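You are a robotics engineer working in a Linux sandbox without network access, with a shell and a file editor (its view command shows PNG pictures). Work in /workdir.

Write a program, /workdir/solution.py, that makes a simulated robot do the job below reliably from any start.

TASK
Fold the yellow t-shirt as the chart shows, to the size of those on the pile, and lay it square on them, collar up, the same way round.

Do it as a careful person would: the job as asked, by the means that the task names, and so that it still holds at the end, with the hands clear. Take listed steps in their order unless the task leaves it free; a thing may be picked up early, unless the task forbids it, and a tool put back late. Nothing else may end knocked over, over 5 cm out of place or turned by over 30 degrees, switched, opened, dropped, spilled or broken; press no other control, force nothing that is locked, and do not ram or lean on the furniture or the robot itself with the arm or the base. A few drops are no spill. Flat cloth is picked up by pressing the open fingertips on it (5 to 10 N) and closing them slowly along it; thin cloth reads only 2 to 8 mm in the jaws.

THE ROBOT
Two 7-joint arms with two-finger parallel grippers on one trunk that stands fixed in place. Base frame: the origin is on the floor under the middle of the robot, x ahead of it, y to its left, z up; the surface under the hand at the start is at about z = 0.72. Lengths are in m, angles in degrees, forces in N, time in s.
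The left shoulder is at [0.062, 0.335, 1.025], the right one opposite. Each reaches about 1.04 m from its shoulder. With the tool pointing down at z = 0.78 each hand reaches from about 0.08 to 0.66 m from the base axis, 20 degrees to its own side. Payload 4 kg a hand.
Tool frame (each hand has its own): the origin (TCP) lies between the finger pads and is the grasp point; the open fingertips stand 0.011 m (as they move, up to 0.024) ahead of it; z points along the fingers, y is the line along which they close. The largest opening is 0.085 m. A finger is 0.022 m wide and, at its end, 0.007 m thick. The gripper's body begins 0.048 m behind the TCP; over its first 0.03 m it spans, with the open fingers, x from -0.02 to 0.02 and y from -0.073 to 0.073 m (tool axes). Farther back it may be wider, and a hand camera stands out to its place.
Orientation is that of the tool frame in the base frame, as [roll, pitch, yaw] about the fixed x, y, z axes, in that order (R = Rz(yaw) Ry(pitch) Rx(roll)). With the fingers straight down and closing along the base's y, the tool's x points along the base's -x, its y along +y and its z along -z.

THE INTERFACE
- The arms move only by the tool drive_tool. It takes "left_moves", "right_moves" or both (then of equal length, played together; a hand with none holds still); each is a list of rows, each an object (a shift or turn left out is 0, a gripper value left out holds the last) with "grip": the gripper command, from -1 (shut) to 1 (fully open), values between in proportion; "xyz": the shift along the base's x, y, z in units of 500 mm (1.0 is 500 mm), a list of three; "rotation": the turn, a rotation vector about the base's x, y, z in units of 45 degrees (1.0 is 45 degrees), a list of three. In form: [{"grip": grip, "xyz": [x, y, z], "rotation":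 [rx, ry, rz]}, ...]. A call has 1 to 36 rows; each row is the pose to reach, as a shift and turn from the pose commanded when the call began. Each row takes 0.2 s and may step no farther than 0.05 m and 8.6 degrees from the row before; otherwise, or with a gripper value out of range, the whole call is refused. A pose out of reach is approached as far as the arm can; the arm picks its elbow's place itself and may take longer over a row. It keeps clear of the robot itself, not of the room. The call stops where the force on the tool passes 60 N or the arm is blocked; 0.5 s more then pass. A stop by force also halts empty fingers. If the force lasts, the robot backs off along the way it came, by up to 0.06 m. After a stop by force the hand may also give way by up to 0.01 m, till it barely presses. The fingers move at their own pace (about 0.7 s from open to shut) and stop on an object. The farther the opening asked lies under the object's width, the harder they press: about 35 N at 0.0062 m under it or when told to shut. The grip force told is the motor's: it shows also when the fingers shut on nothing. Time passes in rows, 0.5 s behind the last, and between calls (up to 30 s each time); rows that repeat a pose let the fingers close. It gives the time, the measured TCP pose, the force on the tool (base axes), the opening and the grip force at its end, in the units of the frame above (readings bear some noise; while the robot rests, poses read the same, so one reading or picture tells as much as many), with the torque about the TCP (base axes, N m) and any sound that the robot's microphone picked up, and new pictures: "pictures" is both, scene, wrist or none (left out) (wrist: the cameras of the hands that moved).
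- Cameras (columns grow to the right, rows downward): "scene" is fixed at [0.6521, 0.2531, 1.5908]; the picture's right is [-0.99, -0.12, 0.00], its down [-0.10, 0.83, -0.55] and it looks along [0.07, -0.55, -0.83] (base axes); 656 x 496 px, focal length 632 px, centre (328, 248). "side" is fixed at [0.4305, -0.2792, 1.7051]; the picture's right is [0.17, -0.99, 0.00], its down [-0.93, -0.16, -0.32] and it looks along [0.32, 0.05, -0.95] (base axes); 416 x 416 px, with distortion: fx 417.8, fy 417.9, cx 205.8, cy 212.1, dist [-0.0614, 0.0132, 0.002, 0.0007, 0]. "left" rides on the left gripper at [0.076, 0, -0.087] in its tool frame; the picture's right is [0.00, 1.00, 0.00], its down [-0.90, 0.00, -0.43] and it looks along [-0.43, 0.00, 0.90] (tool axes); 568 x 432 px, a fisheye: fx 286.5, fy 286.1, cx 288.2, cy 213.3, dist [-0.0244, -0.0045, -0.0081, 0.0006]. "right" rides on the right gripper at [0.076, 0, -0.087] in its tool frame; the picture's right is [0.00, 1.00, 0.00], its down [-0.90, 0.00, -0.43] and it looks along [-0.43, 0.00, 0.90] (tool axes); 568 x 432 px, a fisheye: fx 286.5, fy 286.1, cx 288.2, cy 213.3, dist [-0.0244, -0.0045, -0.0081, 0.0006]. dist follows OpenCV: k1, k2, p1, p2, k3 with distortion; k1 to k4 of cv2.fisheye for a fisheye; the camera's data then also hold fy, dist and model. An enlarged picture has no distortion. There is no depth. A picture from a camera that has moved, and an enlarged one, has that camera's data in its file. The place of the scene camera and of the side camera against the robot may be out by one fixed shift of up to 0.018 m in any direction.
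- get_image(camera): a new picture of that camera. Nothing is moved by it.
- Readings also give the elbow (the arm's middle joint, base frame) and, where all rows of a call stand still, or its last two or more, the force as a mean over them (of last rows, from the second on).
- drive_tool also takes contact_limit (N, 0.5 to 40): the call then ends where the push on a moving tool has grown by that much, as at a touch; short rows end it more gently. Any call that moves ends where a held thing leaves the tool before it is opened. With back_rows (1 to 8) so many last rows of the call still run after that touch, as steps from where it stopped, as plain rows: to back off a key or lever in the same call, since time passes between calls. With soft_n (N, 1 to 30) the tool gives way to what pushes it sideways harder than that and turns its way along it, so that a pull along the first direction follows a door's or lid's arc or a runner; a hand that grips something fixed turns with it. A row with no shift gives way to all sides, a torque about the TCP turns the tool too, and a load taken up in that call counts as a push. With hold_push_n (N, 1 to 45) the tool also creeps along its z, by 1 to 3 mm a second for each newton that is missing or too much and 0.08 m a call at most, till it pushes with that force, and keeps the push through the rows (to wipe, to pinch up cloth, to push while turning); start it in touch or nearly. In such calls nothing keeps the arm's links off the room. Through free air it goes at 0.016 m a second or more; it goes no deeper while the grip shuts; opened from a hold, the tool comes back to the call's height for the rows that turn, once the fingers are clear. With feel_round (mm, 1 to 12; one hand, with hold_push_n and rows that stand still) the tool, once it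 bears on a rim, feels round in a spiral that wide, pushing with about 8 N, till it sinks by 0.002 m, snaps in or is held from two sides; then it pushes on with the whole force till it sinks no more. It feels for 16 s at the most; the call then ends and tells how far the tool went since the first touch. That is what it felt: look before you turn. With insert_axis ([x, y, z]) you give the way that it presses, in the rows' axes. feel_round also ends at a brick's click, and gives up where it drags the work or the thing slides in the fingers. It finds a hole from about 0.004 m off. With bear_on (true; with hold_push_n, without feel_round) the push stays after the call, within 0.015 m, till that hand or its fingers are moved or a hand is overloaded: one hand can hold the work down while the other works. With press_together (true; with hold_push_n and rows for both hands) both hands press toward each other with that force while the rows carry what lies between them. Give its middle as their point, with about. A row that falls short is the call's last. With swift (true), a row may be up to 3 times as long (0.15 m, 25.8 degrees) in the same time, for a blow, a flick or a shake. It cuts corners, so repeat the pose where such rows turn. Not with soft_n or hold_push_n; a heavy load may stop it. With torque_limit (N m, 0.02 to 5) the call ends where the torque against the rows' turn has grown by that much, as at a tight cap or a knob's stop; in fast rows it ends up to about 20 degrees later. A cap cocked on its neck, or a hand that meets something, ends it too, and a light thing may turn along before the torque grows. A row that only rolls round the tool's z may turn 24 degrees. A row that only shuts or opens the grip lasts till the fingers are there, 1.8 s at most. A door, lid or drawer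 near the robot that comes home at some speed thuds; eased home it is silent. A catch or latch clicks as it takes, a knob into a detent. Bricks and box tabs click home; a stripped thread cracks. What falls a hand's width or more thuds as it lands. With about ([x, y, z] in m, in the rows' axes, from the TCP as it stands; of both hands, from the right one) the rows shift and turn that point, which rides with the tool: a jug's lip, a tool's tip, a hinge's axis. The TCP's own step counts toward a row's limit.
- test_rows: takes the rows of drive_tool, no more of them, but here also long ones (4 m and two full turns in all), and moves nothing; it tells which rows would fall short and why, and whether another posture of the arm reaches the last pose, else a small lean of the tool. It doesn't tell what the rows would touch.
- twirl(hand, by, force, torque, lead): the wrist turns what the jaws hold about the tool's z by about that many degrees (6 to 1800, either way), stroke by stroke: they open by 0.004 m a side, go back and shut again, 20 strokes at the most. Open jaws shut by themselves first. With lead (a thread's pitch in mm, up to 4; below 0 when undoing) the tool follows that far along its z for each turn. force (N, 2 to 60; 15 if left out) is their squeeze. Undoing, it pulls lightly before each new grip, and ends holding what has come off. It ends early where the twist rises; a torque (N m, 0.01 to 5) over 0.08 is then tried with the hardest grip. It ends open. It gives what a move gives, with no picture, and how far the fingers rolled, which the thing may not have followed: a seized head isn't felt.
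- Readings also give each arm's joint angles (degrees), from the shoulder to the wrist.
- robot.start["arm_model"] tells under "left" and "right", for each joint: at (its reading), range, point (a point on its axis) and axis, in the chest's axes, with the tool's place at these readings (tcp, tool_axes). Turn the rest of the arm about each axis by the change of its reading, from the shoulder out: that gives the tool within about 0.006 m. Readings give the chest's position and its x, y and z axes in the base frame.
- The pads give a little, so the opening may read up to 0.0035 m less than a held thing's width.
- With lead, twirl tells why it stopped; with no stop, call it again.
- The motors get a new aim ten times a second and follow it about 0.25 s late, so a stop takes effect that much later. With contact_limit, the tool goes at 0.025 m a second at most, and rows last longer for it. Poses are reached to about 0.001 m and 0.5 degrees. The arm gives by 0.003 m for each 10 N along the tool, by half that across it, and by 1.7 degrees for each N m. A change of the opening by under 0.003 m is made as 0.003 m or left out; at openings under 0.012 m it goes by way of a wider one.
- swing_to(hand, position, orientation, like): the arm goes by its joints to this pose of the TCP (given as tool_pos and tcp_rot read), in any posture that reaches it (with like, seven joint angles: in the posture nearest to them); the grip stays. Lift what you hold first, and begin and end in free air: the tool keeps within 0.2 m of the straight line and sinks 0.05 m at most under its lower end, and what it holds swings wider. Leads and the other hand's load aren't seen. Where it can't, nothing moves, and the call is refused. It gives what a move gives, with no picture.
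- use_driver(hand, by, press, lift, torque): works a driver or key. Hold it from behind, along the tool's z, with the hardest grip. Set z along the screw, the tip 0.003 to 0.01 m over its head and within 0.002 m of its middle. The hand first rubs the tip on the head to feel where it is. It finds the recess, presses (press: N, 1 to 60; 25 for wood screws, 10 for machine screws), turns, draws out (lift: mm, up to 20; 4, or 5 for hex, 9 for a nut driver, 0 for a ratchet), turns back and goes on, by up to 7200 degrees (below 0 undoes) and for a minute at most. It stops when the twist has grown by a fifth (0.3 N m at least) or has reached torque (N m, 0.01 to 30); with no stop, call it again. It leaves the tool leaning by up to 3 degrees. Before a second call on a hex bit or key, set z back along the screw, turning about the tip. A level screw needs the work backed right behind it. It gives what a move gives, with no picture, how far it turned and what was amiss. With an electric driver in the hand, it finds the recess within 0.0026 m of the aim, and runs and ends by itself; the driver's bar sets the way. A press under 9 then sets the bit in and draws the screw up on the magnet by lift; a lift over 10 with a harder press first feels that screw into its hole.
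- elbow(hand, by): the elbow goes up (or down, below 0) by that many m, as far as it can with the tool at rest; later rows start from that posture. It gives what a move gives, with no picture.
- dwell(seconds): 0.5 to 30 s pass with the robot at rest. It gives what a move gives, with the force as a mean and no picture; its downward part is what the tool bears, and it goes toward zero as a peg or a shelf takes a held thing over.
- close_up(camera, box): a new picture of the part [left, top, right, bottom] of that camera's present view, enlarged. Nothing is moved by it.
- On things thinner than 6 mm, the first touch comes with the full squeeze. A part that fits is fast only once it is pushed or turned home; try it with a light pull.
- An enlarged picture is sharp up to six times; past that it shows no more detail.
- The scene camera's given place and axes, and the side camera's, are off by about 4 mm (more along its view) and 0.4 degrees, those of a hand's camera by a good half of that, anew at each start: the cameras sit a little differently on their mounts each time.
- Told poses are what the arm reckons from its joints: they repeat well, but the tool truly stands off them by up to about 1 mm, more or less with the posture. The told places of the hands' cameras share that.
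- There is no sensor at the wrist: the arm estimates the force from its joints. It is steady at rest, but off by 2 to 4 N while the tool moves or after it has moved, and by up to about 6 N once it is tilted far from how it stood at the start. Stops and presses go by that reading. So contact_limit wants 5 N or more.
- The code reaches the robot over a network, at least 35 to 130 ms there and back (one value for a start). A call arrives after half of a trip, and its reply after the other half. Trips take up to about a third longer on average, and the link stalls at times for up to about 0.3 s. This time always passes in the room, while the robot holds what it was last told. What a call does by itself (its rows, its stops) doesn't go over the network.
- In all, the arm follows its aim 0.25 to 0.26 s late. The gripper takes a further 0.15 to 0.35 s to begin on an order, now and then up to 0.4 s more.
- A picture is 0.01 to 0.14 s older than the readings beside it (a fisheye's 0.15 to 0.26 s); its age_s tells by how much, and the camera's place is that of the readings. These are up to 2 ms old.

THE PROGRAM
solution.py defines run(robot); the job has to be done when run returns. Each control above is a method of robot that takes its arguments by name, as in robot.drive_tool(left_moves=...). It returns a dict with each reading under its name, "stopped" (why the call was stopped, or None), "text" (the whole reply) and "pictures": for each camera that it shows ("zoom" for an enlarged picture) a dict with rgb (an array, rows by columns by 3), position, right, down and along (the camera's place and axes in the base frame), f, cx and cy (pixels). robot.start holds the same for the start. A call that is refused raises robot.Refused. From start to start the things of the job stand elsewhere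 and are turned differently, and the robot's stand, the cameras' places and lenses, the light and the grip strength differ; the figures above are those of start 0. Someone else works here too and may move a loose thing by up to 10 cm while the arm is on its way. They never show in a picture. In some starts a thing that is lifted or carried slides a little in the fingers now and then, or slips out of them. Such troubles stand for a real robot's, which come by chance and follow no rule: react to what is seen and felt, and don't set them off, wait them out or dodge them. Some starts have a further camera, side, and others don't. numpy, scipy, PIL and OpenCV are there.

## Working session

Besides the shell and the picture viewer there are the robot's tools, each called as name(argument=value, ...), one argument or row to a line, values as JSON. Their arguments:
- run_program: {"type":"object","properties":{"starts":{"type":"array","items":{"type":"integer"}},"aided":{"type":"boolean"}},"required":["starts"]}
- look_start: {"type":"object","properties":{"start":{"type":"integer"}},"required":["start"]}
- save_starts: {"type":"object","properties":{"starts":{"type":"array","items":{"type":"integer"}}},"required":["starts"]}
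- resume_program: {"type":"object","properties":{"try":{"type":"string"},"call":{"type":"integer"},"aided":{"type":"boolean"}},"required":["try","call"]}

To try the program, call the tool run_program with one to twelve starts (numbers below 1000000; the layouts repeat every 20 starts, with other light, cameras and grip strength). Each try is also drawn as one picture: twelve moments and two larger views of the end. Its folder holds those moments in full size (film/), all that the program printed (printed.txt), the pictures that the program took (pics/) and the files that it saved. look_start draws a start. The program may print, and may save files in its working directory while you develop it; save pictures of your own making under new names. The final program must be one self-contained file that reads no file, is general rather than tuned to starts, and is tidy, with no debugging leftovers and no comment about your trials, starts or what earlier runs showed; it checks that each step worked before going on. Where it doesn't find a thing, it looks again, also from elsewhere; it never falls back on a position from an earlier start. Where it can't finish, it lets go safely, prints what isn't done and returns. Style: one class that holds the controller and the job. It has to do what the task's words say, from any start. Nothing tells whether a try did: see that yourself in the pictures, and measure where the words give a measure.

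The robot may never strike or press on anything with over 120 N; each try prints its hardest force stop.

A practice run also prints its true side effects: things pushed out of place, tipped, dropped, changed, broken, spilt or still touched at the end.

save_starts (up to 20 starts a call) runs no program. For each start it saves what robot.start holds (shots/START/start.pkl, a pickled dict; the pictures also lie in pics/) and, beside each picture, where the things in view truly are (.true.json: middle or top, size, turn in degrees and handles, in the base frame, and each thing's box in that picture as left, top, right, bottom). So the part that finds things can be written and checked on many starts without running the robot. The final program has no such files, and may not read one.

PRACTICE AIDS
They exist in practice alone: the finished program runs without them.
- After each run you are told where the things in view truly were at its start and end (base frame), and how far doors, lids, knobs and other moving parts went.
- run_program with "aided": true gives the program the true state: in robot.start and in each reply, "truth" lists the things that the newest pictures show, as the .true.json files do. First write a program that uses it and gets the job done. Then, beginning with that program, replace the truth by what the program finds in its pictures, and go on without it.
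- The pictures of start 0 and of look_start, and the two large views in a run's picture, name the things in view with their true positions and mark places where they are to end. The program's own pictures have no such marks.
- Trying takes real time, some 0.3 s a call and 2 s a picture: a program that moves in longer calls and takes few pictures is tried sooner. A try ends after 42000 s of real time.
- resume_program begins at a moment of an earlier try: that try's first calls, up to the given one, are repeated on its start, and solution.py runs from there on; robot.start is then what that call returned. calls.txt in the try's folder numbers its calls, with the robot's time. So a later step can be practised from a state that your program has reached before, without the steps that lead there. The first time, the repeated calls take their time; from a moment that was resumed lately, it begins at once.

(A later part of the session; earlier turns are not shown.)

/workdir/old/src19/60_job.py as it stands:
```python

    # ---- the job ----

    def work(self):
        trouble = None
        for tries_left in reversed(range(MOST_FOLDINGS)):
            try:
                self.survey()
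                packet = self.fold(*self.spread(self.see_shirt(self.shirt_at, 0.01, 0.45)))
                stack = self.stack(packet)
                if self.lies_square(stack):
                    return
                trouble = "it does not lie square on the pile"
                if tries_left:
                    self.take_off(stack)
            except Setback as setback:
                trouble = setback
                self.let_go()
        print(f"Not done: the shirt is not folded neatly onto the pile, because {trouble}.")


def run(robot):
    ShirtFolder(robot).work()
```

```bash
cd /workdir && cat src/40_spread.py
```

```text
    # ---- taking hold of cloth and letting go ----

    def holds(self, hand):
        return self.aim[hand].width == 0 and self.reply[hand + "_grip_width"] > 0.0012

    def check_holds(self, hands=HANDS):
        if not all(self.holds(hand) for hand in hands):
            raise Setback("the cloth has slipped out of the fingers")

    def straddle(self, hand, spot, outward, facing, tilt, thick=0.0, draw=0.004, width=0.04, turns=48, floor=0.0, other=None):
        """The poses, open and shut, of a pinch with one finger on the cloth at this spot and the other outward of it."""
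        tilts = np.arange(-36, 67, 2)
        options = []
        for turned in range(-turns, turns + 1, 8):
            out = along(facing + turned + math.copysign(90, wrap(outward - facing)))
            slants = np.outer(tilts, along(facing + turned)) - out * math.degrees(math.asin(thick / width))
            costs = strain(hand, above(spot + out * width / 2, floor + 0.008), slants, other) + np.abs(tilts - tilt) / 3 + abs(turned) / 2
            options += [(cost, facing + turned, slant, out) for cost, slant in zip(costs, slants) if np.isfinite(cost)]
        for _, facing, slant, out in sorted(options, key=lambda option: option[0]):
            pose = resting(Pose(None, facing, slant, width), spot + out * width / 2, floor - PRESS)
            if floor >= PILE_HEIGHT or self.clear_of_pile(pose):
                return pose, resting(pose, spot + out * draw, floor - PRESS, width=0.0)
        raise OutOfReach(f"the {hand} hand has no room to pinch the cloth")

    def straddles(self, wishes, **options):
        """Pinches for the hands' wishes (spot, outward, facing, tilt); the nearer hand makes way for the farther one."""
        grips = {}
        for hand in far_first({hand: wish[0] for hand, wish in wishes.items()}):
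            grips[hand] = self.straddle(hand, *wishes[hand], other=grips.get(OTHER[hand], [None])[0], **options)
        return grips

    def approach(self, poses):
        """Bring these hands to just above these poses, and the other one out of the way."""
        paths = {hand: [shifted(pose, UP * rise) for rise in (0.10, 0.055, 0.03)] for hand, pose in poses.items()}
        for hand in set(HANDS) - set(poses):
            paths[hand] = [self.parked(hand, poses[OTHER[hand]].tip[:2])]
        self.travel(paths)

    def check_pinch(self, hands, thickness=0.0):
        if not all(self.holds(hand) and self.reply[hand + "_grip_width"] > thickness for hand in hands):
            self.let_go()
            raise Miss("the fingers have missed the cloth")

    def pinch(self, grips, strokes=5, thickness=0.0):
        """Set the open fingertips on the cloth and close them along it."""
        self.approach({hand: grip[0] for hand, grip in grips.items()})
        rows = {}
        for hand, (opened, shut) in grips.items():
            self.aim[hand] = self.measured(hand, opened.width)
            sway = np.append(along(opened.facing), 0) * 0.0015
            rows[hand] = [shifted(opened, UP * 0.01), shifted(opened, UP * 0.003), opened]
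            rows[hand] += [shifted(blend(opened, shut, min(1, k / strokes)), sway * (k % 2)) for k in range(1, strokes + 3)]
        self.go(rows)
        self.check_pinch(grips, thickness)

    @staticmethod
    def letting_go(hand, pose, onward, rows, other=None):
        """The poses for a way of letting go, with the hand moving on in this direction."""
        way = rows[-2][0]
        most = max(66, np.linalg.norm(pose.slant) + 3)
        slant = reach(hand, pose.tip[:2] + onward * way, height_of(pose), pose.facing, pose.slant, most, other=other).slant
        return [resting(pose, pose.tip[:2] + onward * on, height_of(pose) + rise, width=width, step=0.045,
                        slant=pose.slant + (slant - pose.slant) * min(1, on / way)) for on, rise, width in rows]

    def let_go(self):
        """Lower whatever the hands hold up into the lane, and open them."""
        for hand in HANDS:
            self.aim[hand] = self.measured(hand, self.aim[hand].width)
        shut = [hand for hand in HANDS if self.aim[hand].width == 0]
        if any(self.holds(hand) and height_of(self.aim[hand]) > 0.08 for hand in shut):
            for pair in (self.pair(0.3, 0.3, 0.11, 35), self.pair(0.06, 0.05, 0.11, 25)):
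                self.move({hand: [pair[hand]] for hand in shut})
        self.move({hand: [shifted(self.aim[hand], UP * rise, width=0.04) for rise in (0.004, 0.008, 0.012, 0.016, 0.05)]
                   for hand in HANDS})

    def slide(self, frame, goal, thick):
        """Press the open fingertips on the cloth in the middle of this frame, and slide and turn it on the table to the goal."""
        hand = self.nearest_hand(frame, goal)
        turn = 1.04 * wrap(goal[2] - frame[2])
        facing = bearing(hand, frame) - turn / 4
        leans = [np.linalg.norm(reach(hand, spot[:2], 0.02, facing, np.zeros(2)).slant) for spot in (frame, goal)]
        start = Pose(above(frame, thick), facing, along(facing) * leans[0], WIDE)
        self.approach({hand: start})
        self.move({hand: [resting(start, frame, 0.004)]}, contact_limit=5)
        pressed = Pose(np.append(goal[:2], self.aim[hand].tip[2]), facing, along(bearing(hand, goal)) * leans[1], WIDE, 0.012)
        self.move({hand: [pressed._replace(facing=facing + turn * share) for share in (0.2, 1)]}, hold_push_n=8)
        self.move({hand: [shifted(self.aim[hand], UP * 0.05, step=0.025)]})

    # ---- spreading the shirt ----

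    def pair(self, s, height, half, tilt, toe_in=20, step=0.045):
        """Poses of both hands side by side in the lane."""
        heading = self.lane[2]
        return {hand: reach(hand, place(self.lane, s, side * half), height, heading - side * toe_in, tilt * along(heading - side * 20), 100, step)
                for hand, side in SIDE.items()}

    def corner_grips(self, corners, style, deeper):
        """Pinches for the corners (tip, heading) that the hands are to take."""
        across = corners["left"][0] - corners["right"][0]
        heading = self.lane[2] + np.clip(wrap(angle_of(across) - 90 - self.lane[2]), -20, 20)
        wishes = {}
        for hand, (tip, sticking_out) in corners.items():
            facing = heading - SIDE[hand] * style.toe_in
            flank = math.copysign(90, wrap(sticking_out - facing))
            askew = wrap(sticking_out - facing - flank)
            facing += askew - np.clip(askew, -55, 55)
            spot = tip - (style.inset + deeper) * along(sticking_out) - style.draw * along(facing + flank)
            wishes[hand] = spot, facing + flank, facing, 25 if np.linalg.norm(across) < 0.2 else 10
        grips = self.straddles(wishes, draw=style.draw)
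        if not all(self.clear_of_things(opened) for opened, _ in grips.values()):
            raise OutOfReach("a corner of the shirt lies too near to something else")
        return grips

    def farthest(self, half, limit):
        """How far along the lane, up to this limit, both hands can hold the shirt up."""
        def reachable(s):
            self.pair(s, HANG_HEIGHT - 0.08, half, 45)
            self.pair(s, HANG_HEIGHT, half, 45)
            return s

        return first_possible(reachable, np.arange(limit, 0.1, -0.01))

    def hold_up(self, style):
        """Lift the shirt clear of the table and draw it taut between the hands; gives half their distance."""
        self.heaped = False
        left, right = (self.aim[hand].tip[:2] for hand in HANDS)
        picked = local(self.lane, (left + right) / 2)[0]
        half = np.clip(np.linalg.norm(left - right) / 2 - 0.008, 0.07, style.widest - 0.005)
        s, tilt = (self.farthest(0.15, SHIRT_LENGTH) - style.swing, 60) if style.swing else (0.25, 45)
        self.go_pairs({hand: shifted(self.aim[hand], UP * 0.06, step=0.03) for hand in HANDS},
                      self.pair((picked + s) / 2, 0.25, half, 30, (style.toe_in + 20) / 2), self.pair(s, HANG_HEIGHT, half, tilt, style.toe_in),
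                      self.pair(s, HANG_HEIGHT + 0.002, half, tilt, style.toe_in))
        self.check_holds()
        slack = self.move({hand: [pose] for hand, pose in self.pair(s, HANG_HEIGHT, style.widest, tilt, style.toe_in).items()}, contact_limit=5)
        self.check_holds()
        return np.linalg.norm(self.aim["left"].tip - self.aim["right"].tip) / 2 - (0 if slack else 0.008)

    def lay_down(self, half, style):
        """Draw the hanging shirt along the lane onto the table, and let go of it."""
        onward, drop = (1, 0.05) if style.away else (-1, 0.015)

        def pair(s, height, tilt, step=0.045):
            return self.pair(s, height, half, tilt, style.toe_in, step)

        def descent(far):
            start, end = (style.near, far)[::onward]
            if style.swing:
                out = pair(start, HANG_HEIGHT, 60, 0.0495)
                way = [{hand: shifted(pose, -style.swing * np.append(along(self.lane[2]), 0), step=0.01) for hand, pose in out.items()},
                       out, pair(start, HANG_HEIGHT - 0.08, 60)]
            else:
                way = [pair(start + onward * on, HANG_HEIGHT - down, 25 if style.away else 45) for on, down in ((0, 0), (0.015, 0.05))]
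            way += [pair((start + end) / 2, 0.21 if style.swing else 0.23, 35), pair(end - 0.04 * onward, drop + 0.03, 30), pair(end, drop, 30, 0.02)]
            return {hand: [pair[hand] for pair in way] + self.letting_go(hand, way[-1][hand], -along(self.lane[2] - SIDE[hand] * style.splay), STROKE)
                    for hand in HANDS}

        limit = 0.40 if style.away else self.farthest(0.15, SHIRT_LENGTH) if style.swing else SHIRT_LENGTH + 0.05
        paths = first_possible(descent, np.arange(limit, 0.2, -0.01))
        self.go({hand: [self.over_pile(pose) for pose in path] for hand, path in paths.items()})

    def handiest_spot(self, shirt, misses):
        """A spot on the cloth near one of its ends, where a hand comes at it most easily."""
        inner = cells_of(shirt.view, morph(shirt.mask, cv2.MORPH_ERODE, (0.015 + 0.004 * misses) / shirt.view.res))
        inner = inner[(local(self.edge, inner)[:, 0] > 0.03) & (self.from_pile(inner) > 0.05) & (sample(*self.room, inner) > 0.04)]
        if not len(inner):
            return shirt.points.mean(0)
        stretch = np.maximum(np.minimum(*(distance(hand, inner) for hand in HANDS)) - 0.85, 0)
        return inner[np.argmax(np.linalg.norm(inner - shirt.points.mean(0), axis=1) - 3 * stretch)]

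    def lay_across(self, spot, height):
        """Pinch the shirt with one hand at this spot, which lies no higher than this; hang it up, and lay it across the lane."""
        hand = self.nearest_hand(spot)

        def pose(xy, height, step=0.045):
            return reach(hand, xy, height, bearing(hand, xy), 10 * along(bearing(hand, xy)), 90, step)

        def way(half):
            far, middle, near = (place(self.lane, 0.16, SIDE[hand] * t) for t in (-half, 0, half))
            poses = [pose(spot, 0.3), pose((2 * spot + far) / 3, 0.56), pose(far, 0.54), pose(far, 0.46), pose(middle, 0.24), pose(near, 0.04)]
            return poses + self.letting_go(hand, poses[-1], unit(near - far), DROP)

        path = first_possible(way, (0.16, 0.12, 0.08, 0.04))
        start = pose(spot, height)._replace(width=0.05)
        self.approach({hand: start})
        self.move({hand: [resting(start, spot, 0.0)]}, contact_limit=6)
        self.go({hand: [self.aim[hand]._replace(width=width) for width in (0.04, 0.03, 0.02, 0.01, 0, 0, 0)]})
        self.check_pinch([hand])
        self.heaped = False
        self.go({hand: [self.over_pile(pose) for pose in path], OTHER[hand]: [self.parked(OTHER[hand], self.lane[:2])]})

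    def side_by_side(self, a, b):
        """The ways to share two corners between the hands."""
        apart = local(self.lane, a[0])[1] - local(self.lane, b[0])[1]
        ways = [dict(zip(HANDS, order)) for order in ((a, b), (b, a))[::1 if apart > 0 else -1]]
        return ways if abs(apart) < 0.1 else ways[:1]

    def known_holds(self, shirt, points, last):
        """Where the shirt's outline can be made out: the holds that lead to its hanging by the hem, front toward the robot."""
        frame, fit = match_shirt(shirt)
        hem = {side: corner_toward(points, frame[2] + side * 135) for side in (1, -1)}
        top = {side: corner_toward(points, frame[2] + side * 60) for side in (1, -1)}
        has_hem = {side: np.linalg.norm(hem[side][0] - place(frame, 0, side * SHIRT_HALF)) < 0.04 for side in hem}
        has_top = {side: (local(frame, top[side][0]) * (1, side) > (0.2, 0.1)).all() for side in top}
        if fit < (0.45 if all(has_hem.values()) else 0.52):
            return
        print_may_hide = local(frame, shirt.points)[:, 0].max() < 0.4
        face_up = shirt.ink is not None or (print_may_hide and abs(wrap(frame[2] - self.lane[2])) > 90)
        turn = abs(wrap(frame[2] + 180 * face_up - self.lane[2]))
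        by_hem, by_top = ({hand: ends[-side if face_up else side] for hand, side in SIDE.items()} for ends in (hem, top))
        if turn < 110:
            holds = [(BY_HEM, by_hem)] * (all(has_hem.values()) and not face_up) + [(BY_TOP, by_top)] * all(has_top.values())
            yield from holds[::-1 if last is BY_HEM else 1]
        for side in (1, -1):
            if has_hem[side] and has_top[side]:
                yield from ((BY_CORNERS, corners) for corners in self.side_by_side(hem[side], top[side]))

    def holds_for(self, shirt, last, lay):
        """The ways (style, corner for each hand) to take the shirt next, the most promising first."""
        on_table = local(self.edge, shirt.points)[:, 0] > -0.03
        points = shirt.points[on_table & (np.minimum(*(distance(hand, shirt.points) for hand in HANDS)) < 0.97)]
        if len(points) < 500:
            return
        heading = self.lane[2]
        if last is BY_HEAP:
            ahead = points @ along(heading)
            yield BY_TOP, {"left": corner_toward(points[ahead < ahead.min() + 0.2], heading + 85), "right": corner_toward(points, heading - 130)}
        if last is BY_TOP:
            near = {hand: corner_toward(points, heading + side * 145) for hand, side in SIDE.items()}
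            if abs(np.linalg.norm(near["left"][0] - near["right"][0]) - 2 * SHIRT_HALF) < 0.05:
                yield BY_HEM, near
        yield from self.known_holds(shirt, shirt.points[on_table], last)
        if last is not None:
            far = {hand: corner_toward(points, heading + side * 60) for hand, side in SIDE.items()}
            if lay % 4 and np.linalg.norm(far["left"][0] - far["right"][0]) > 0.2:
                yield BY_CORNERS, far
            lowest = corner_toward(points, heading)
            opposite = corner_at(points, points[np.argmax(np.linalg.norm(points - lowest[0], axis=1))])
            yield from ((BY_CORNERS, corners) for corners in self.side_by_side(lowest, opposite))
        ends = [corner_at(points, tip) for tip in widest_pair(points)]
        yield from ((BY_HEAP if self.heaped and shirt.area < HEAP_AREA else BY_CORNERS, corners) for corners in self.side_by_side(*ends))

    def choose_hold(self, shirt, last, lay, misses):
        """The best hold that the hands can take; after misses a deeper one, and then the next best."""
        possible = []
        for style, corners in self.holds_for(shirt, last, lay):
            try:
                depths = 0.01 * (misses % 2) + 0.012 * np.arange(7 if style is BY_TOP else 3)
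                possible.append((style, first_possible(lambda deeper: self.corner_grips(corners, style, deeper), depths)))
            except OutOfReach:
                continue
            if len(possible) > misses // 2:
                break
        return possible[misses // 2 % len(possible)] if possible else (None, None)

    def lies_ready(self, shirt, leeway):
        """The shirt's frame if it lies flat and face down in the lane, else None."""
        frame, error = fit_shirt(shirt, self.lane[2])
        outline = local(frame, shirt.points)
        whole = all(outermost(outline, 0.07, side) > 0.135 and (side * outline[:, 1]).max() > 0.175 - 5 * leeway for side in (1, -1))
        in_lane = abs(wrap(frame[2] - self.lane[2])) < 18 and np.linalg.norm(frame[:2] - self.lane[:2]) < 0.08
        hem = np.median([end_of(outline, t, -1) for t in np.linspace(-0.11, 0.11, 7)])
        return frame if shirt.ink is None and error < 0.0078 + leeway and whole and in_lane and hem < 0.021 + 4 * leeway else None

    def spread(self, shirt):
        """Hang the shirt by two corners and lay it out, by better ones each time, till it lies flat and face down."""
        last, misses = None, 0
        for lay in range(MOST_LAYS):
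            frame = self.lies_ready(shirt, min(0.0003 * max(0, lay - 3), 0.003))
            if frame is not None:
                return frame, shirt
            style, grips = self.choose_hold(shirt, last, lay, misses)
            try:
                if grips:
                    self.pinch(grips, 4 if style.draw > 0.01 else 5)
                    self.lay_down(self.hold_up(style), style)
                elif lay == 0 and self.heaped and shirt.area < HEAP_AREA:
                    self.slide((*shirt.points.mean(0), 0), (*place(self.lane, 0.14, 0.015), 0), 0.05)
                else:
                    self.lay_across(self.handiest_spot(shirt, misses), 0.05)
                last, misses = style, 0
            except Miss:
                misses += 1
            except Setback:
                self.let_go()
                last, misses = None, 0
            shirt = self.see_shirt(shirt.points.mean(0) if misses and last is None else None)
        raise Setback("the shirt would not lie flat")
```

```bash
cd /workdir && cat src/50_fold.py src/60_job.py
```

```text
    # ---- folding ----

    def arch(self, starts, goals, lies):
        """The hands' ways in an arch to these goals and heights, and their ways for letting go there."""
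        ways = {hand: goals[hand] - starts[hand].tip[:2] for hand in goals}
        count = 2 * max(4, *(math.ceil(np.linalg.norm(way) / 0.052) for way in ways.values()))
        last = reach_together({hand: (goals[hand], lies[hand], start.facing, start.slant) for hand, start in starts.items()})
        pairs = [reach_together({hand: (start.tip[:2] + ways[hand] * (1 - math.cos(math.pi * f)) / 2,
                                        max(height_of(start), 0) * (1 - f) + lies[hand] * f + 0.4 * np.linalg.norm(ways[hand]) * math.sin(math.pi * f),
                                        start.facing, start.slant + (last[hand].slant - start.slant) * f)
                                 for hand, start in starts.items()}, 80) for f in np.linspace(0, 1, count + 1)[1:]]
        releases = {}
        for hand in far_first(goals):
            releases[hand] = self.letting_go(hand, pairs[-1][hand], unit(ways[hand]), DROP, releases.get(OTHER[hand], [None])[-1])
        return {hand: [self.over_pile(pair[hand]) for pair in pairs] for hand in goals}, releases

    def carry_over(self, paths, releases):
        self.go(paths)
        self.check_holds(paths)
        self.go(releases)

    @staticmethod
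    def loose_ends(outline, side):
        """The hem's corner and the sleeve's end, as (s, |t|), where they lie outside this side's crease."""
        outside = outline[side * outline[:, 1] > CREASE + 0.024]
        ends = []
        if (outside[:, 0] < 0.12).any():
            s = outside[:, 0].min() + 0.018
            ends.append((s, outermost(outline, s + 0.01, side)))
        sleeve = outside[outside[:, 0] > 0.23]
        if len(sleeve):
            cuff = sleeve[side * sleeve[:, 1] > (side * sleeve[:, 1]).max() - 0.02, 0]
            s = max(cuff.max() - 0.016, cuff.mean())
            ends.append((s, outermost(outline, s, side)))
        return ends

    def plan_side(self, frame, side, lie, ends, bite):
        """The pinches and ways, with the least slant of the hands, that lay these loose ends over onto the back."""
        plans = []
        for hands in (HANDS, HANDS[::-1]):
            wishes, goals, lies = {}, {}, {}
            for hand, (s, t) in zip(hands, ends):
                at_hem = s < 0.2
                wishes[hand] = place(frame, s, side * (t - bite)), frame[2] + side * 90, frame[2], 20 if at_hem else 10
                crease = SIDE_CREASES[side][0] if at_hem else SIDE_CREASES[side][1] - np.clip(0.6 * (SHORT_SLEEVE - t), 0, 0.01)
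                goals[hand] = place(frame, s, side * (2 * crease - t + min(bite, t - crease - 0.01)))
                lies[hand] = 0.008 if at_hem else lie
            try:
                grips = self.straddles(wishes, turns=32)
                ways = self.arch({hand: grip[1] for hand, grip in grips.items()}, goals, lies)
            except OutOfReach:
                continue
            if len(ends) == 1 or np.linalg.norm(grips[hands[0]][0].slant) < 57:
                plans.append((sum(np.linalg.norm(way[i].slant) ** 2 for way in ways[0].values() for i in (0, -1)), grips, ways))
        if not plans:
            raise OutOfReach("the hands do not reach a side of the shirt")
        return min(plans, key=lambda plan: plan[0])[1:]

    def fold_side(self, frame, shirt, side, lie):
        """Take one side by its sleeve and its hem, and lay it over onto the back."""
        misses = 0
        for _ in range(6):
            ends = self.loose_ends(local(frame, shirt.points), side)
            if not ends:
                return shirt
            shares = [ends[-1:]] if misses else [ends, ends[-1:]]
            choices = [(share, bite + 0.005 * misses) for share in shares for bite in (0.022, 0.03)]
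            grips, ways = first_possible(lambda choice: self.plan_side(frame, side, lie, *choice), choices)
            try:
                self.pinch(grips)
                self.carry_over(*ways)
            except Miss:
                misses += 1
            except Setback:
                self.let_go()
            shirt = self.see_shirt(thick=0.007)
        raise Setback("a side would not stay folded")

    def fold_sides(self, frame, shirt):
        """Fold both sides in; gives the strip's box."""
        shirt = self.fold_side(frame, shirt, -1, 0.012)
        shirt = self.fold_side(fit_shirt(shirt, frame[2], (1,))[0], shirt, 1, 0.016)
        strip = fit_box(shirt.points, frame[2])
        self.check_strip(strip, shirt)
        return strip

    @staticmethod
    def check_strip(strip, shirt):
        if abs(strip.width - 0.186) > 0.022 or strip.length < 0.34 or shirt.ink is not None:
            raise Setback("the sides are not folded to the pile's width")

    def end_grips(self, frame, outline, s, far, thick, insets=(0.019, 0.028)):
        """Pinches at this station across the folded shirt's near end, with the hands leaning apart and the far one's camera on top."""
        width = min(WIDE, s - min(end_of(outline, t, -1) for t in np.linspace(-0.08, 0.08, 9)) + 0.018)

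        def grips(inset):
            spots = {hand: place(frame, s, side * (outermost(outline, s + 0.01, side) - inset)) for hand, side in SIDE.items()}
            return self.straddles({hand: (spots[hand], frame[2] + 180, frame[2] - SIDE[far] * 90, 26 if hand == far else -14) for hand in HANDS},
                                  thick=thick, width=width, turns=24)

        return first_possible(grips, insets)

    def collar_end(self, frame, top, farthest):
        """Where the middle of the strip's collar end lies, seen from a hand that holds the hem up over it."""
        expected = place(frame, top)
        hand = far_first({hand: self.aim[hand].tip for hand in HANDS})[0]
        outline = local(frame, self.shirt_in(self.picture(hand), expected, 0.008).points)
        ahead = outline[np.abs(outline[:, 1]) < 0.06, 0].max(initial=-1)
        chest = outline[np.abs(outline[:, 0] - ahead + 0.08) < 0.04, 1]
        if abs(ahead - top) > 0.04 or abs(np.ptp(chest) - 2 * CREASE) > 0.035:
            return expected
        return place(frame, min(ahead, farthest), np.mean(np.percentile(chest, [3, 97])))

    def fold_hem(self, strip, bite, pull=0.17):
        """Draw the strip a little toward the robot by its hem, and lay the hem up to the collar."""
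        frame, outline = strip.frame, strip.points
        top = outline[np.abs(outline[:, 1]) < 0.06, 0].max() - pull
        s = max(end_of(outline, t, -1) for t in (-0.065, 0.065)) + bite
        far = far_first({hand: place(frame, s, side * CREASE) for hand, side in SIDE.items()})[0]
        grips = self.end_grips(frame, outline, s, far, 0.004)

        def drawn(share):
            back = share * pull * along(frame[2])
            poses = reach_together({hand: (shut.tip[:2] - back, 0.02, shut.facing, shut.slant) for hand, (_, shut) in grips.items()}, step=0.025)
            return {hand: self.over_pile(pose) for hand, pose in poses.items()}

        def ways(collar):
            left, right = (starts[hand].tip[:2] for hand in HANDS)
            length = collar - (left + right) / 2
            goals = {hand: place((*collar, angle_of(length)), np.linalg.norm(length) - 2 * HEM_CREASE, side * np.linalg.norm(left - right) / 2)
                     for hand, side in SIDE.items()}
            return self.arch(starts, goals, dict.fromkeys(HANDS, 0.03))

        starts = drawn(1)
        rise = {hand: [drawn(0.3)[hand], drawn(0.6)[hand], starts[hand], *path[:len(path) // 2]] for hand, path in ways(place(frame, top))[0].items()}
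        self.pinch(grips, 6)
        self.go(rise)
        seen = self.collar_end(frame, top, SHIRT_LENGTH - 0.005 - strip.length / 2 - pull)
        paths, releases = first_possible(ways, [seen, (seen + place(frame, top)) / 2, place(frame, top)])
        self.carry_over({hand: path[len(path) // 2:] for hand, path in paths.items()}, releases)

    @staticmethod
    def check_packet(packet):
        sticking_out = overhang(packet) - (0, 0, 0.018, 0)
        if abs(packet.length - 0.224) > 0.022 or abs(packet.width - 0.187) > 0.022 or sticking_out.max() > 0.015:
            raise Setback("the shirt is not folded square and to the pile's size")

    def fold(self, frame, shirt):
        """Fold the shirt that lies spread in this frame; gives the packet's box."""
        strip = self.fold_sides(frame, shirt)
        for bite in (0.03, 0.036, 0.042):
            try:
                self.fold_hem(strip, bite)
            except Miss:
                strip = fit_box(self.see_shirt(thick=0.007).points, strip.frame[2])
                continue
            packet = fit_box(self.see_shirt(thick=0.012).points, strip.frame[2])
            self.check_packet(packet)
            return packet
        raise Setback("the hem could not be picked up")

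    # ---- turning it over onto the pile ----

    def turning_place(self):
        """The frame for the packet, collar toward the robot, at which both hands best reach its near corners."""
        middles = place(self.lane, *(grid.ravel() for grid in np.meshgrid(np.arange(0.08, 0.25, 0.01), np.arange(-0.12, 0.13, 0.01))))
        cramped = np.maximum(0.18 - self.from_pile(middles), 0) + np.maximum(0.165 - local(self.edge, middles)[:, 0], 0)
        best = (np.inf,)
        for heading in range(-30, 31, 5):
            corners = [middles + place((0, 0, heading), -0.14, side * 0.09) for side in (1, -1)]
            wrists = [distance(hand, middles + place((0, 0, heading), -0.07, side * 0.24)) for hand, side in SIDE.items()]
            grippers = [self.from_pile(middles + place((0, 0, heading), -0.09, side * 0.16)) for side in (1, -1)]
            tight = np.maximum(0.06 - np.min(grippers, 0), 0) + np.maximum(0.02 - np.min([local(self.edge, c)[:, 0] for c in corners], 0), 0)
            cost = np.max(wrists, 0) + 0.03 * (heading / 30) ** 2 + 10 * (cramped + tight)
            if cost.min() < best[0]:
                best = (cost.min(), np.append(middles[np.argmin(cost)], heading + 180))
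        return best[1]

    def turn_round(self, packet):
        """Bring the packet's collar round toward the robot."""
        goal = self.turning_place()
        for _ in range(3):
            self.slide(packet.frame, goal, 0.028)
            packet = self.see_packet(goal)
            if abs(wrap(packet.frame[2] - goal[2])) < 16 and np.linalg.norm(packet.frame[:2] - goal[:2]) < 0.03:
                break
        return packet

    def see_packet(self, frame):
        packet = fit_box(self.see_shirt(frame[:2], 0.012, 0.45).points, frame[2])
        self.check_packet(packet)
        return packet

    def plan_transfer(self, packet, deeper):
        """The pinches at the packet's open end, and the ways that hang it up, draw it face up onto the pile, and let go."""
        ahead = np.append(packet.frame[:2], wrap(packet.frame[2] + 180))
        outline = -packet.points
        fold = np.mean([end_of(outline, t, 1) for t in (-0.055, 0.055)])
        far = max(HANDS, key=lambda hand: max(distance(hand, place(frame, s, SIDE[hand] * 0.07)) for frame, s in ((ahead, -0.05), (self.pile, 0.05))))
        grips = self.end_grips(ahead, outline, fold - np.clip(packet.length - 0.068, 0.135, 0.155) + deeper, far, 0.008, (CLAMP_INSET, 0.026, 0.019))
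        held = {hand: local(ahead, grips[hand][1].tip[:2]) for hand in HANDS}
        hang = {hand: fold - held[hand][0] for hand in HANDS}
        middle = np.mean([side * outermost(outline, s, side) for side in (1, -1) for s in (-0.06, 0, 0.06)])
        target = self.pile - (0, 0, VEER)
        start, end = -PILE_SIZE[0] / 2 - 0.024, -PILE_SIZE[0] / 2 - 0.009

        def pose(hand, frame, s, height, tilt, other, step):
            inward = np.clip(-SIDE[hand] * local((0, 0, ahead[2]), grips[hand][1].slant)[1], 14, 26)
            return reach(hand, place(frame, s, held[hand][1] + SIDE[hand] * TAUTEN - middle * (frame is not ahead)), height, grips[hand][1].facing + frame[2] - ahead[2],
                         place((0, 0, frame[2]), tilt, -SIDE[hand] * inward), 100, step, other)

        def both(frame, s, height, tilt=0, step=0.03):
            poses = {}
            for hand in far_first({hand: place(frame, s(hand), held[hand][1]) for hand in HANDS}):
                poses[hand] = pose(hand, frame, s(hand), height(hand), tilt, poses.get(OTHER[hand]), step)
            return poses

        def top(hand):
            return PILE_HEIGHT + hang[hand] + 0.035

        lift = [both(ahead, lambda hand: held[hand][0] + on * hang[hand], lambda hand: up * top(hand), step=step)
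                for on, up, step in ((0.08, 0.2, 0.02), (0.45, 0.62, 0.03), (0.75, 1, 0.03))]
        lift += [both(frame, lambda hand: s, top) for frame, s in (((ahead + target) / 2, -0.04), (target, start))]
        descent = [both(target, lambda hand: start, lambda hand: PILE_HEIGHT + hang[hand] + 0.005)]
        for f in np.linspace(0, 1, 11)[1:]:
            poses = dict(descent[-1])
            for hand in far_first({hand: poses[hand].tip for hand in HANDS}):
                s = start + (end + hang[hand] - start) * (f + 0.17 * math.sin(math.pi * f))
                try:
                    next_pose = pose(hand, target, s, PILE_HEIGHT + 0.016 + (hang[hand] - 0.011) * (1 - f), -10 * f, poses[OTHER[hand]], 0.03)
                except OutOfReach:
                    continue
                if self.clear_of_pile(next_pose, 0.011) and gripper_points(next_pose)[:, 2].min() > TABLE_Z + 0.015:
                    poses[hand] = next_pose
            descent.append(poses)
        releases = {hand: first_possible(lambda share: self.letting_go(hand, descent[-1][hand], share * along(target[2] + SIDE[hand] * 6), LONG_STROKE), (1, 0.7, 0.4, 0))
                    for hand in HANDS}
        return grips, lift, descent, releases

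    def turn_over(self, packet):
        """Take the packet, which lies face down with its collar toward the robot, onto the pile."""
        for deeper in (0, 0.008, 0.016):
            grips, lift, descent, releases = self.plan_transfer(packet, deeper)
            try:
                self.pinch(grips, 7, 0.0044)
            except Miss:
                packet = self.see_packet(packet.frame)
                continue
            self.go_pairs(*lift)
            self.carry_over({hand: [pair[hand] for pair in descent] for hand in HANDS}, releases)
            return
        raise Setback("the folded shirt could not be picked up")

    def see_stack(self):
        """The pile with the shirt on it, seen from several sides."""
        hand = self.nearest_hand(self.pile)
        heading = bearing(hand, self.pile)
        pictures = [self.look_from(hand, place((*self.pile[:2], heading), s, t), 0.40, heading, pitch)
                    for s, t, pitch in ((-0.06, 0.09, 0), (-0.18, 0, 8), (-0.06, -0.09, 0))]
        pictures.append(self.see_pile())
        view = top_view(pictures[-1], self.pile[:2], 0.2, 0.002, PILE_HEIGHT + 0.01)
        whole, heights = sight_of(view, view.cloth | view.ink), relief(pictures, view) - PILE_HEIGHT
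        shirt = largest(morph(whole.mask & (heights > 0.013), cv2.MORPH_OPEN, 3))
        neck = find_neck(pictures, self.pile, PILE_HEIGHT + np.median(heights[shirt]) - 0.004) if shirt.any() else None
        return Stack(whole, local(self.pile, cells_of(view, shirt)), heights[shirt], neck)

    def plan_smoothing(self, stack):
        """The pose of a hand that holds the shirt down near its fold, and the other's stroke, a finger on each side of the neck."""
        hand = self.nearest_hand(self.pile)
        t = np.mean(np.percentile(stack.points[:, 1], [3, 97])) if stack.neck is None else stack.neck[1]
        level = np.median(stack.heights)
        held = max(end_of(stack.points, side * WIDE / 2, -1) for side in (1, -1)) + 0.042

        def fingertips(hand, s, t, height, headings, other=None):
            headings, tilts = (grid.ravel() for grid in np.meshgrid(headings, np.arange(6, 67, 3)))
            slants = np.array([tilt * along(self.pile[2] + heading) for heading, tilt in zip(headings, tilts)])
            costs = strain(hand, above(place(self.pile, s, t), PILE_HEIGHT + height), slants, other) + (tilts + np.abs(headings)) / 3
            for i in np.argsort(costs)[:np.isfinite(costs).sum()]:
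                pose = resting(Pose(None, self.pile[2] + headings[i], slants[i], WIDE, 0.025), place(self.pile, s, t), PILE_HEIGHT + height)
                if not other or gap_between(pose, other) > 0.03:
                    return pose
            raise OutOfReach("the hands do not reach the shirt on the pile")

        stroke = [fingertips(hand, s, t, height, [0]) for s, height in ((held + 0.082, level - 0.005), (0.075, level - 0.008), (0.125, 0.016))]
        return hand, fingertips(OTHER[hand], held, 0, 0.0, np.arange(-60, 61, 5), stroke[0]), stroke

    def smooth(self, stack):
        """Hold the shirt down on the pile with one hand, and draw the other's open fingertips out over its collar."""
        hand, hold, stroke = self.plan_smoothing(stack)
        holder = OTHER[hand]
        self.approach({hand: stroke[0], holder: shifted(hold, UP * 0.005)})
        self.go({holder: [shifted(hold, UP * 0.018)], hand: [shifted(stroke[0], UP * 0.01)]})
        self.move({holder: [shifted(hold, UP * -0.004)]}, contact_limit=6)
        self.go({holder: [shifted(self.aim[holder], UP * -0.01)], hand: stroke[:1]})
        if not self.move({hand: stroke[1:]}, contact_limit=6):
            self.move({hand: [shifted(self.aim[hand], np.append(-0.012 * along(self.pile[2]), 0.02))]})
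        self.go({arm: [shifted(self.aim[arm], UP * 0.045, step=0.045)] for arm in HANDS})

    def wants_smoothing(self, stack):
        """Whether the shirt is in its place, but bulges or has its collar end curled back."""
        if not is_face_up(stack) or (stack.neck is not None and abs(stack.neck[1]) > 0.028):
            return False
        behind, right, ahead, left = edges_of(stack)
        placed = np.abs([*behind, right[0], left[0]]).max() < 0.028
        return placed and (stack.neck is None or ahead.min() < -0.016 or np.percentile(stack.heights, 99.5) > 0.04)

    def lies_square(self, stack, leeway):
        """Whether the shirt lies flat, with its collar in the middle, and with the size and the edges of the pile."""
        if not is_face_up(stack) or stack.neck is None:
            return False
        edges = edges_of(stack)
        outer = edges.max(1)
        beyond = overhang(Box(self.pile, *PILE_SIZE, local(self.pile, stack.whole.points)))
        errors = [*outer, *(outer[:2] + outer[2:]), *(edges.min(1) * (0.7, 0.7, 0.55, 0.7)), *0.85 * beyond, *(stack.neck - (0.1, 0)) * (0.5, 0.9)]
        return np.abs(errors).max() < 0.019 + leeway and np.percentile(stack.heights, 99.5) < 0.044 + leeway

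    def clear_pile(self, stack):
        """Take the shirt off the pile again, by a shoulder, if it lies there."""
        hand = self.nearest_hand(self.pile)
        for inset in (0.024, 0.034, 0.044, 0.024):
            stack = stack or self.see_stack()
            view = stack.whole.view
            if len(stack.points) < 1500:
                return
            inner = cells_of(view, morph(hull_mask(view, place(self.pile, *stack.points.T)), cv2.MORPH_ERODE, inset / view.res))
            spot = inner[np.argmax(local(self.pile, inner) @ (1, SIDE[hand]))] if len(inner) else place(self.pile, *stack.points.mean(0))
            try:
                self.lay_across(spot, PILE_HEIGHT + np.percentile(stack.heights, 95))
            except Miss:
                pass
            stack = None
        raise Setback("the shirt could not be taken off the pile")

    def stack(self, packet, leeway):
        """Turn the packet over onto the pile, and smooth it there if need be; gives what is seen of it then."""
        packet = self.turn_round(packet)
        self.find_pile_again()
        self.turn_over(packet)
        stack = self.see_stack()
        for smoothed in range(2):
            if not self.wants_smoothing(stack) or (smoothed and self.lies_square(stack, leeway)):
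                break
            self.smooth(stack)
            stack = self.see_stack()
        return stack

    # ---- the job ----

    def work(self):
        trouble = stack = None
        for attempt in range(MOST_FOLDINGS):
            leeway = 0.0015 * attempt
            try:
                if self.pile is not None:
                    self.clear_pile(stack)
                self.survey()
                packet = self.fold(*self.spread(self.see_shirt(self.shirt_at, 0.01, 0.45)))
                stack = self.stack(packet, leeway)
                if self.lies_square(stack, leeway):
                    return
                trouble = "it does not lie flat and square there"
                if self.reply["clock"] > PATIENCE:
                    break
            except Setback as setback:
                trouble, stack = setback, None
                self.let_go()
        print(f"Not done: the shirt is not folded neatly onto the pile, because {trouble}.")


def run(robot):
    ShirtFolder(robot).work()
```

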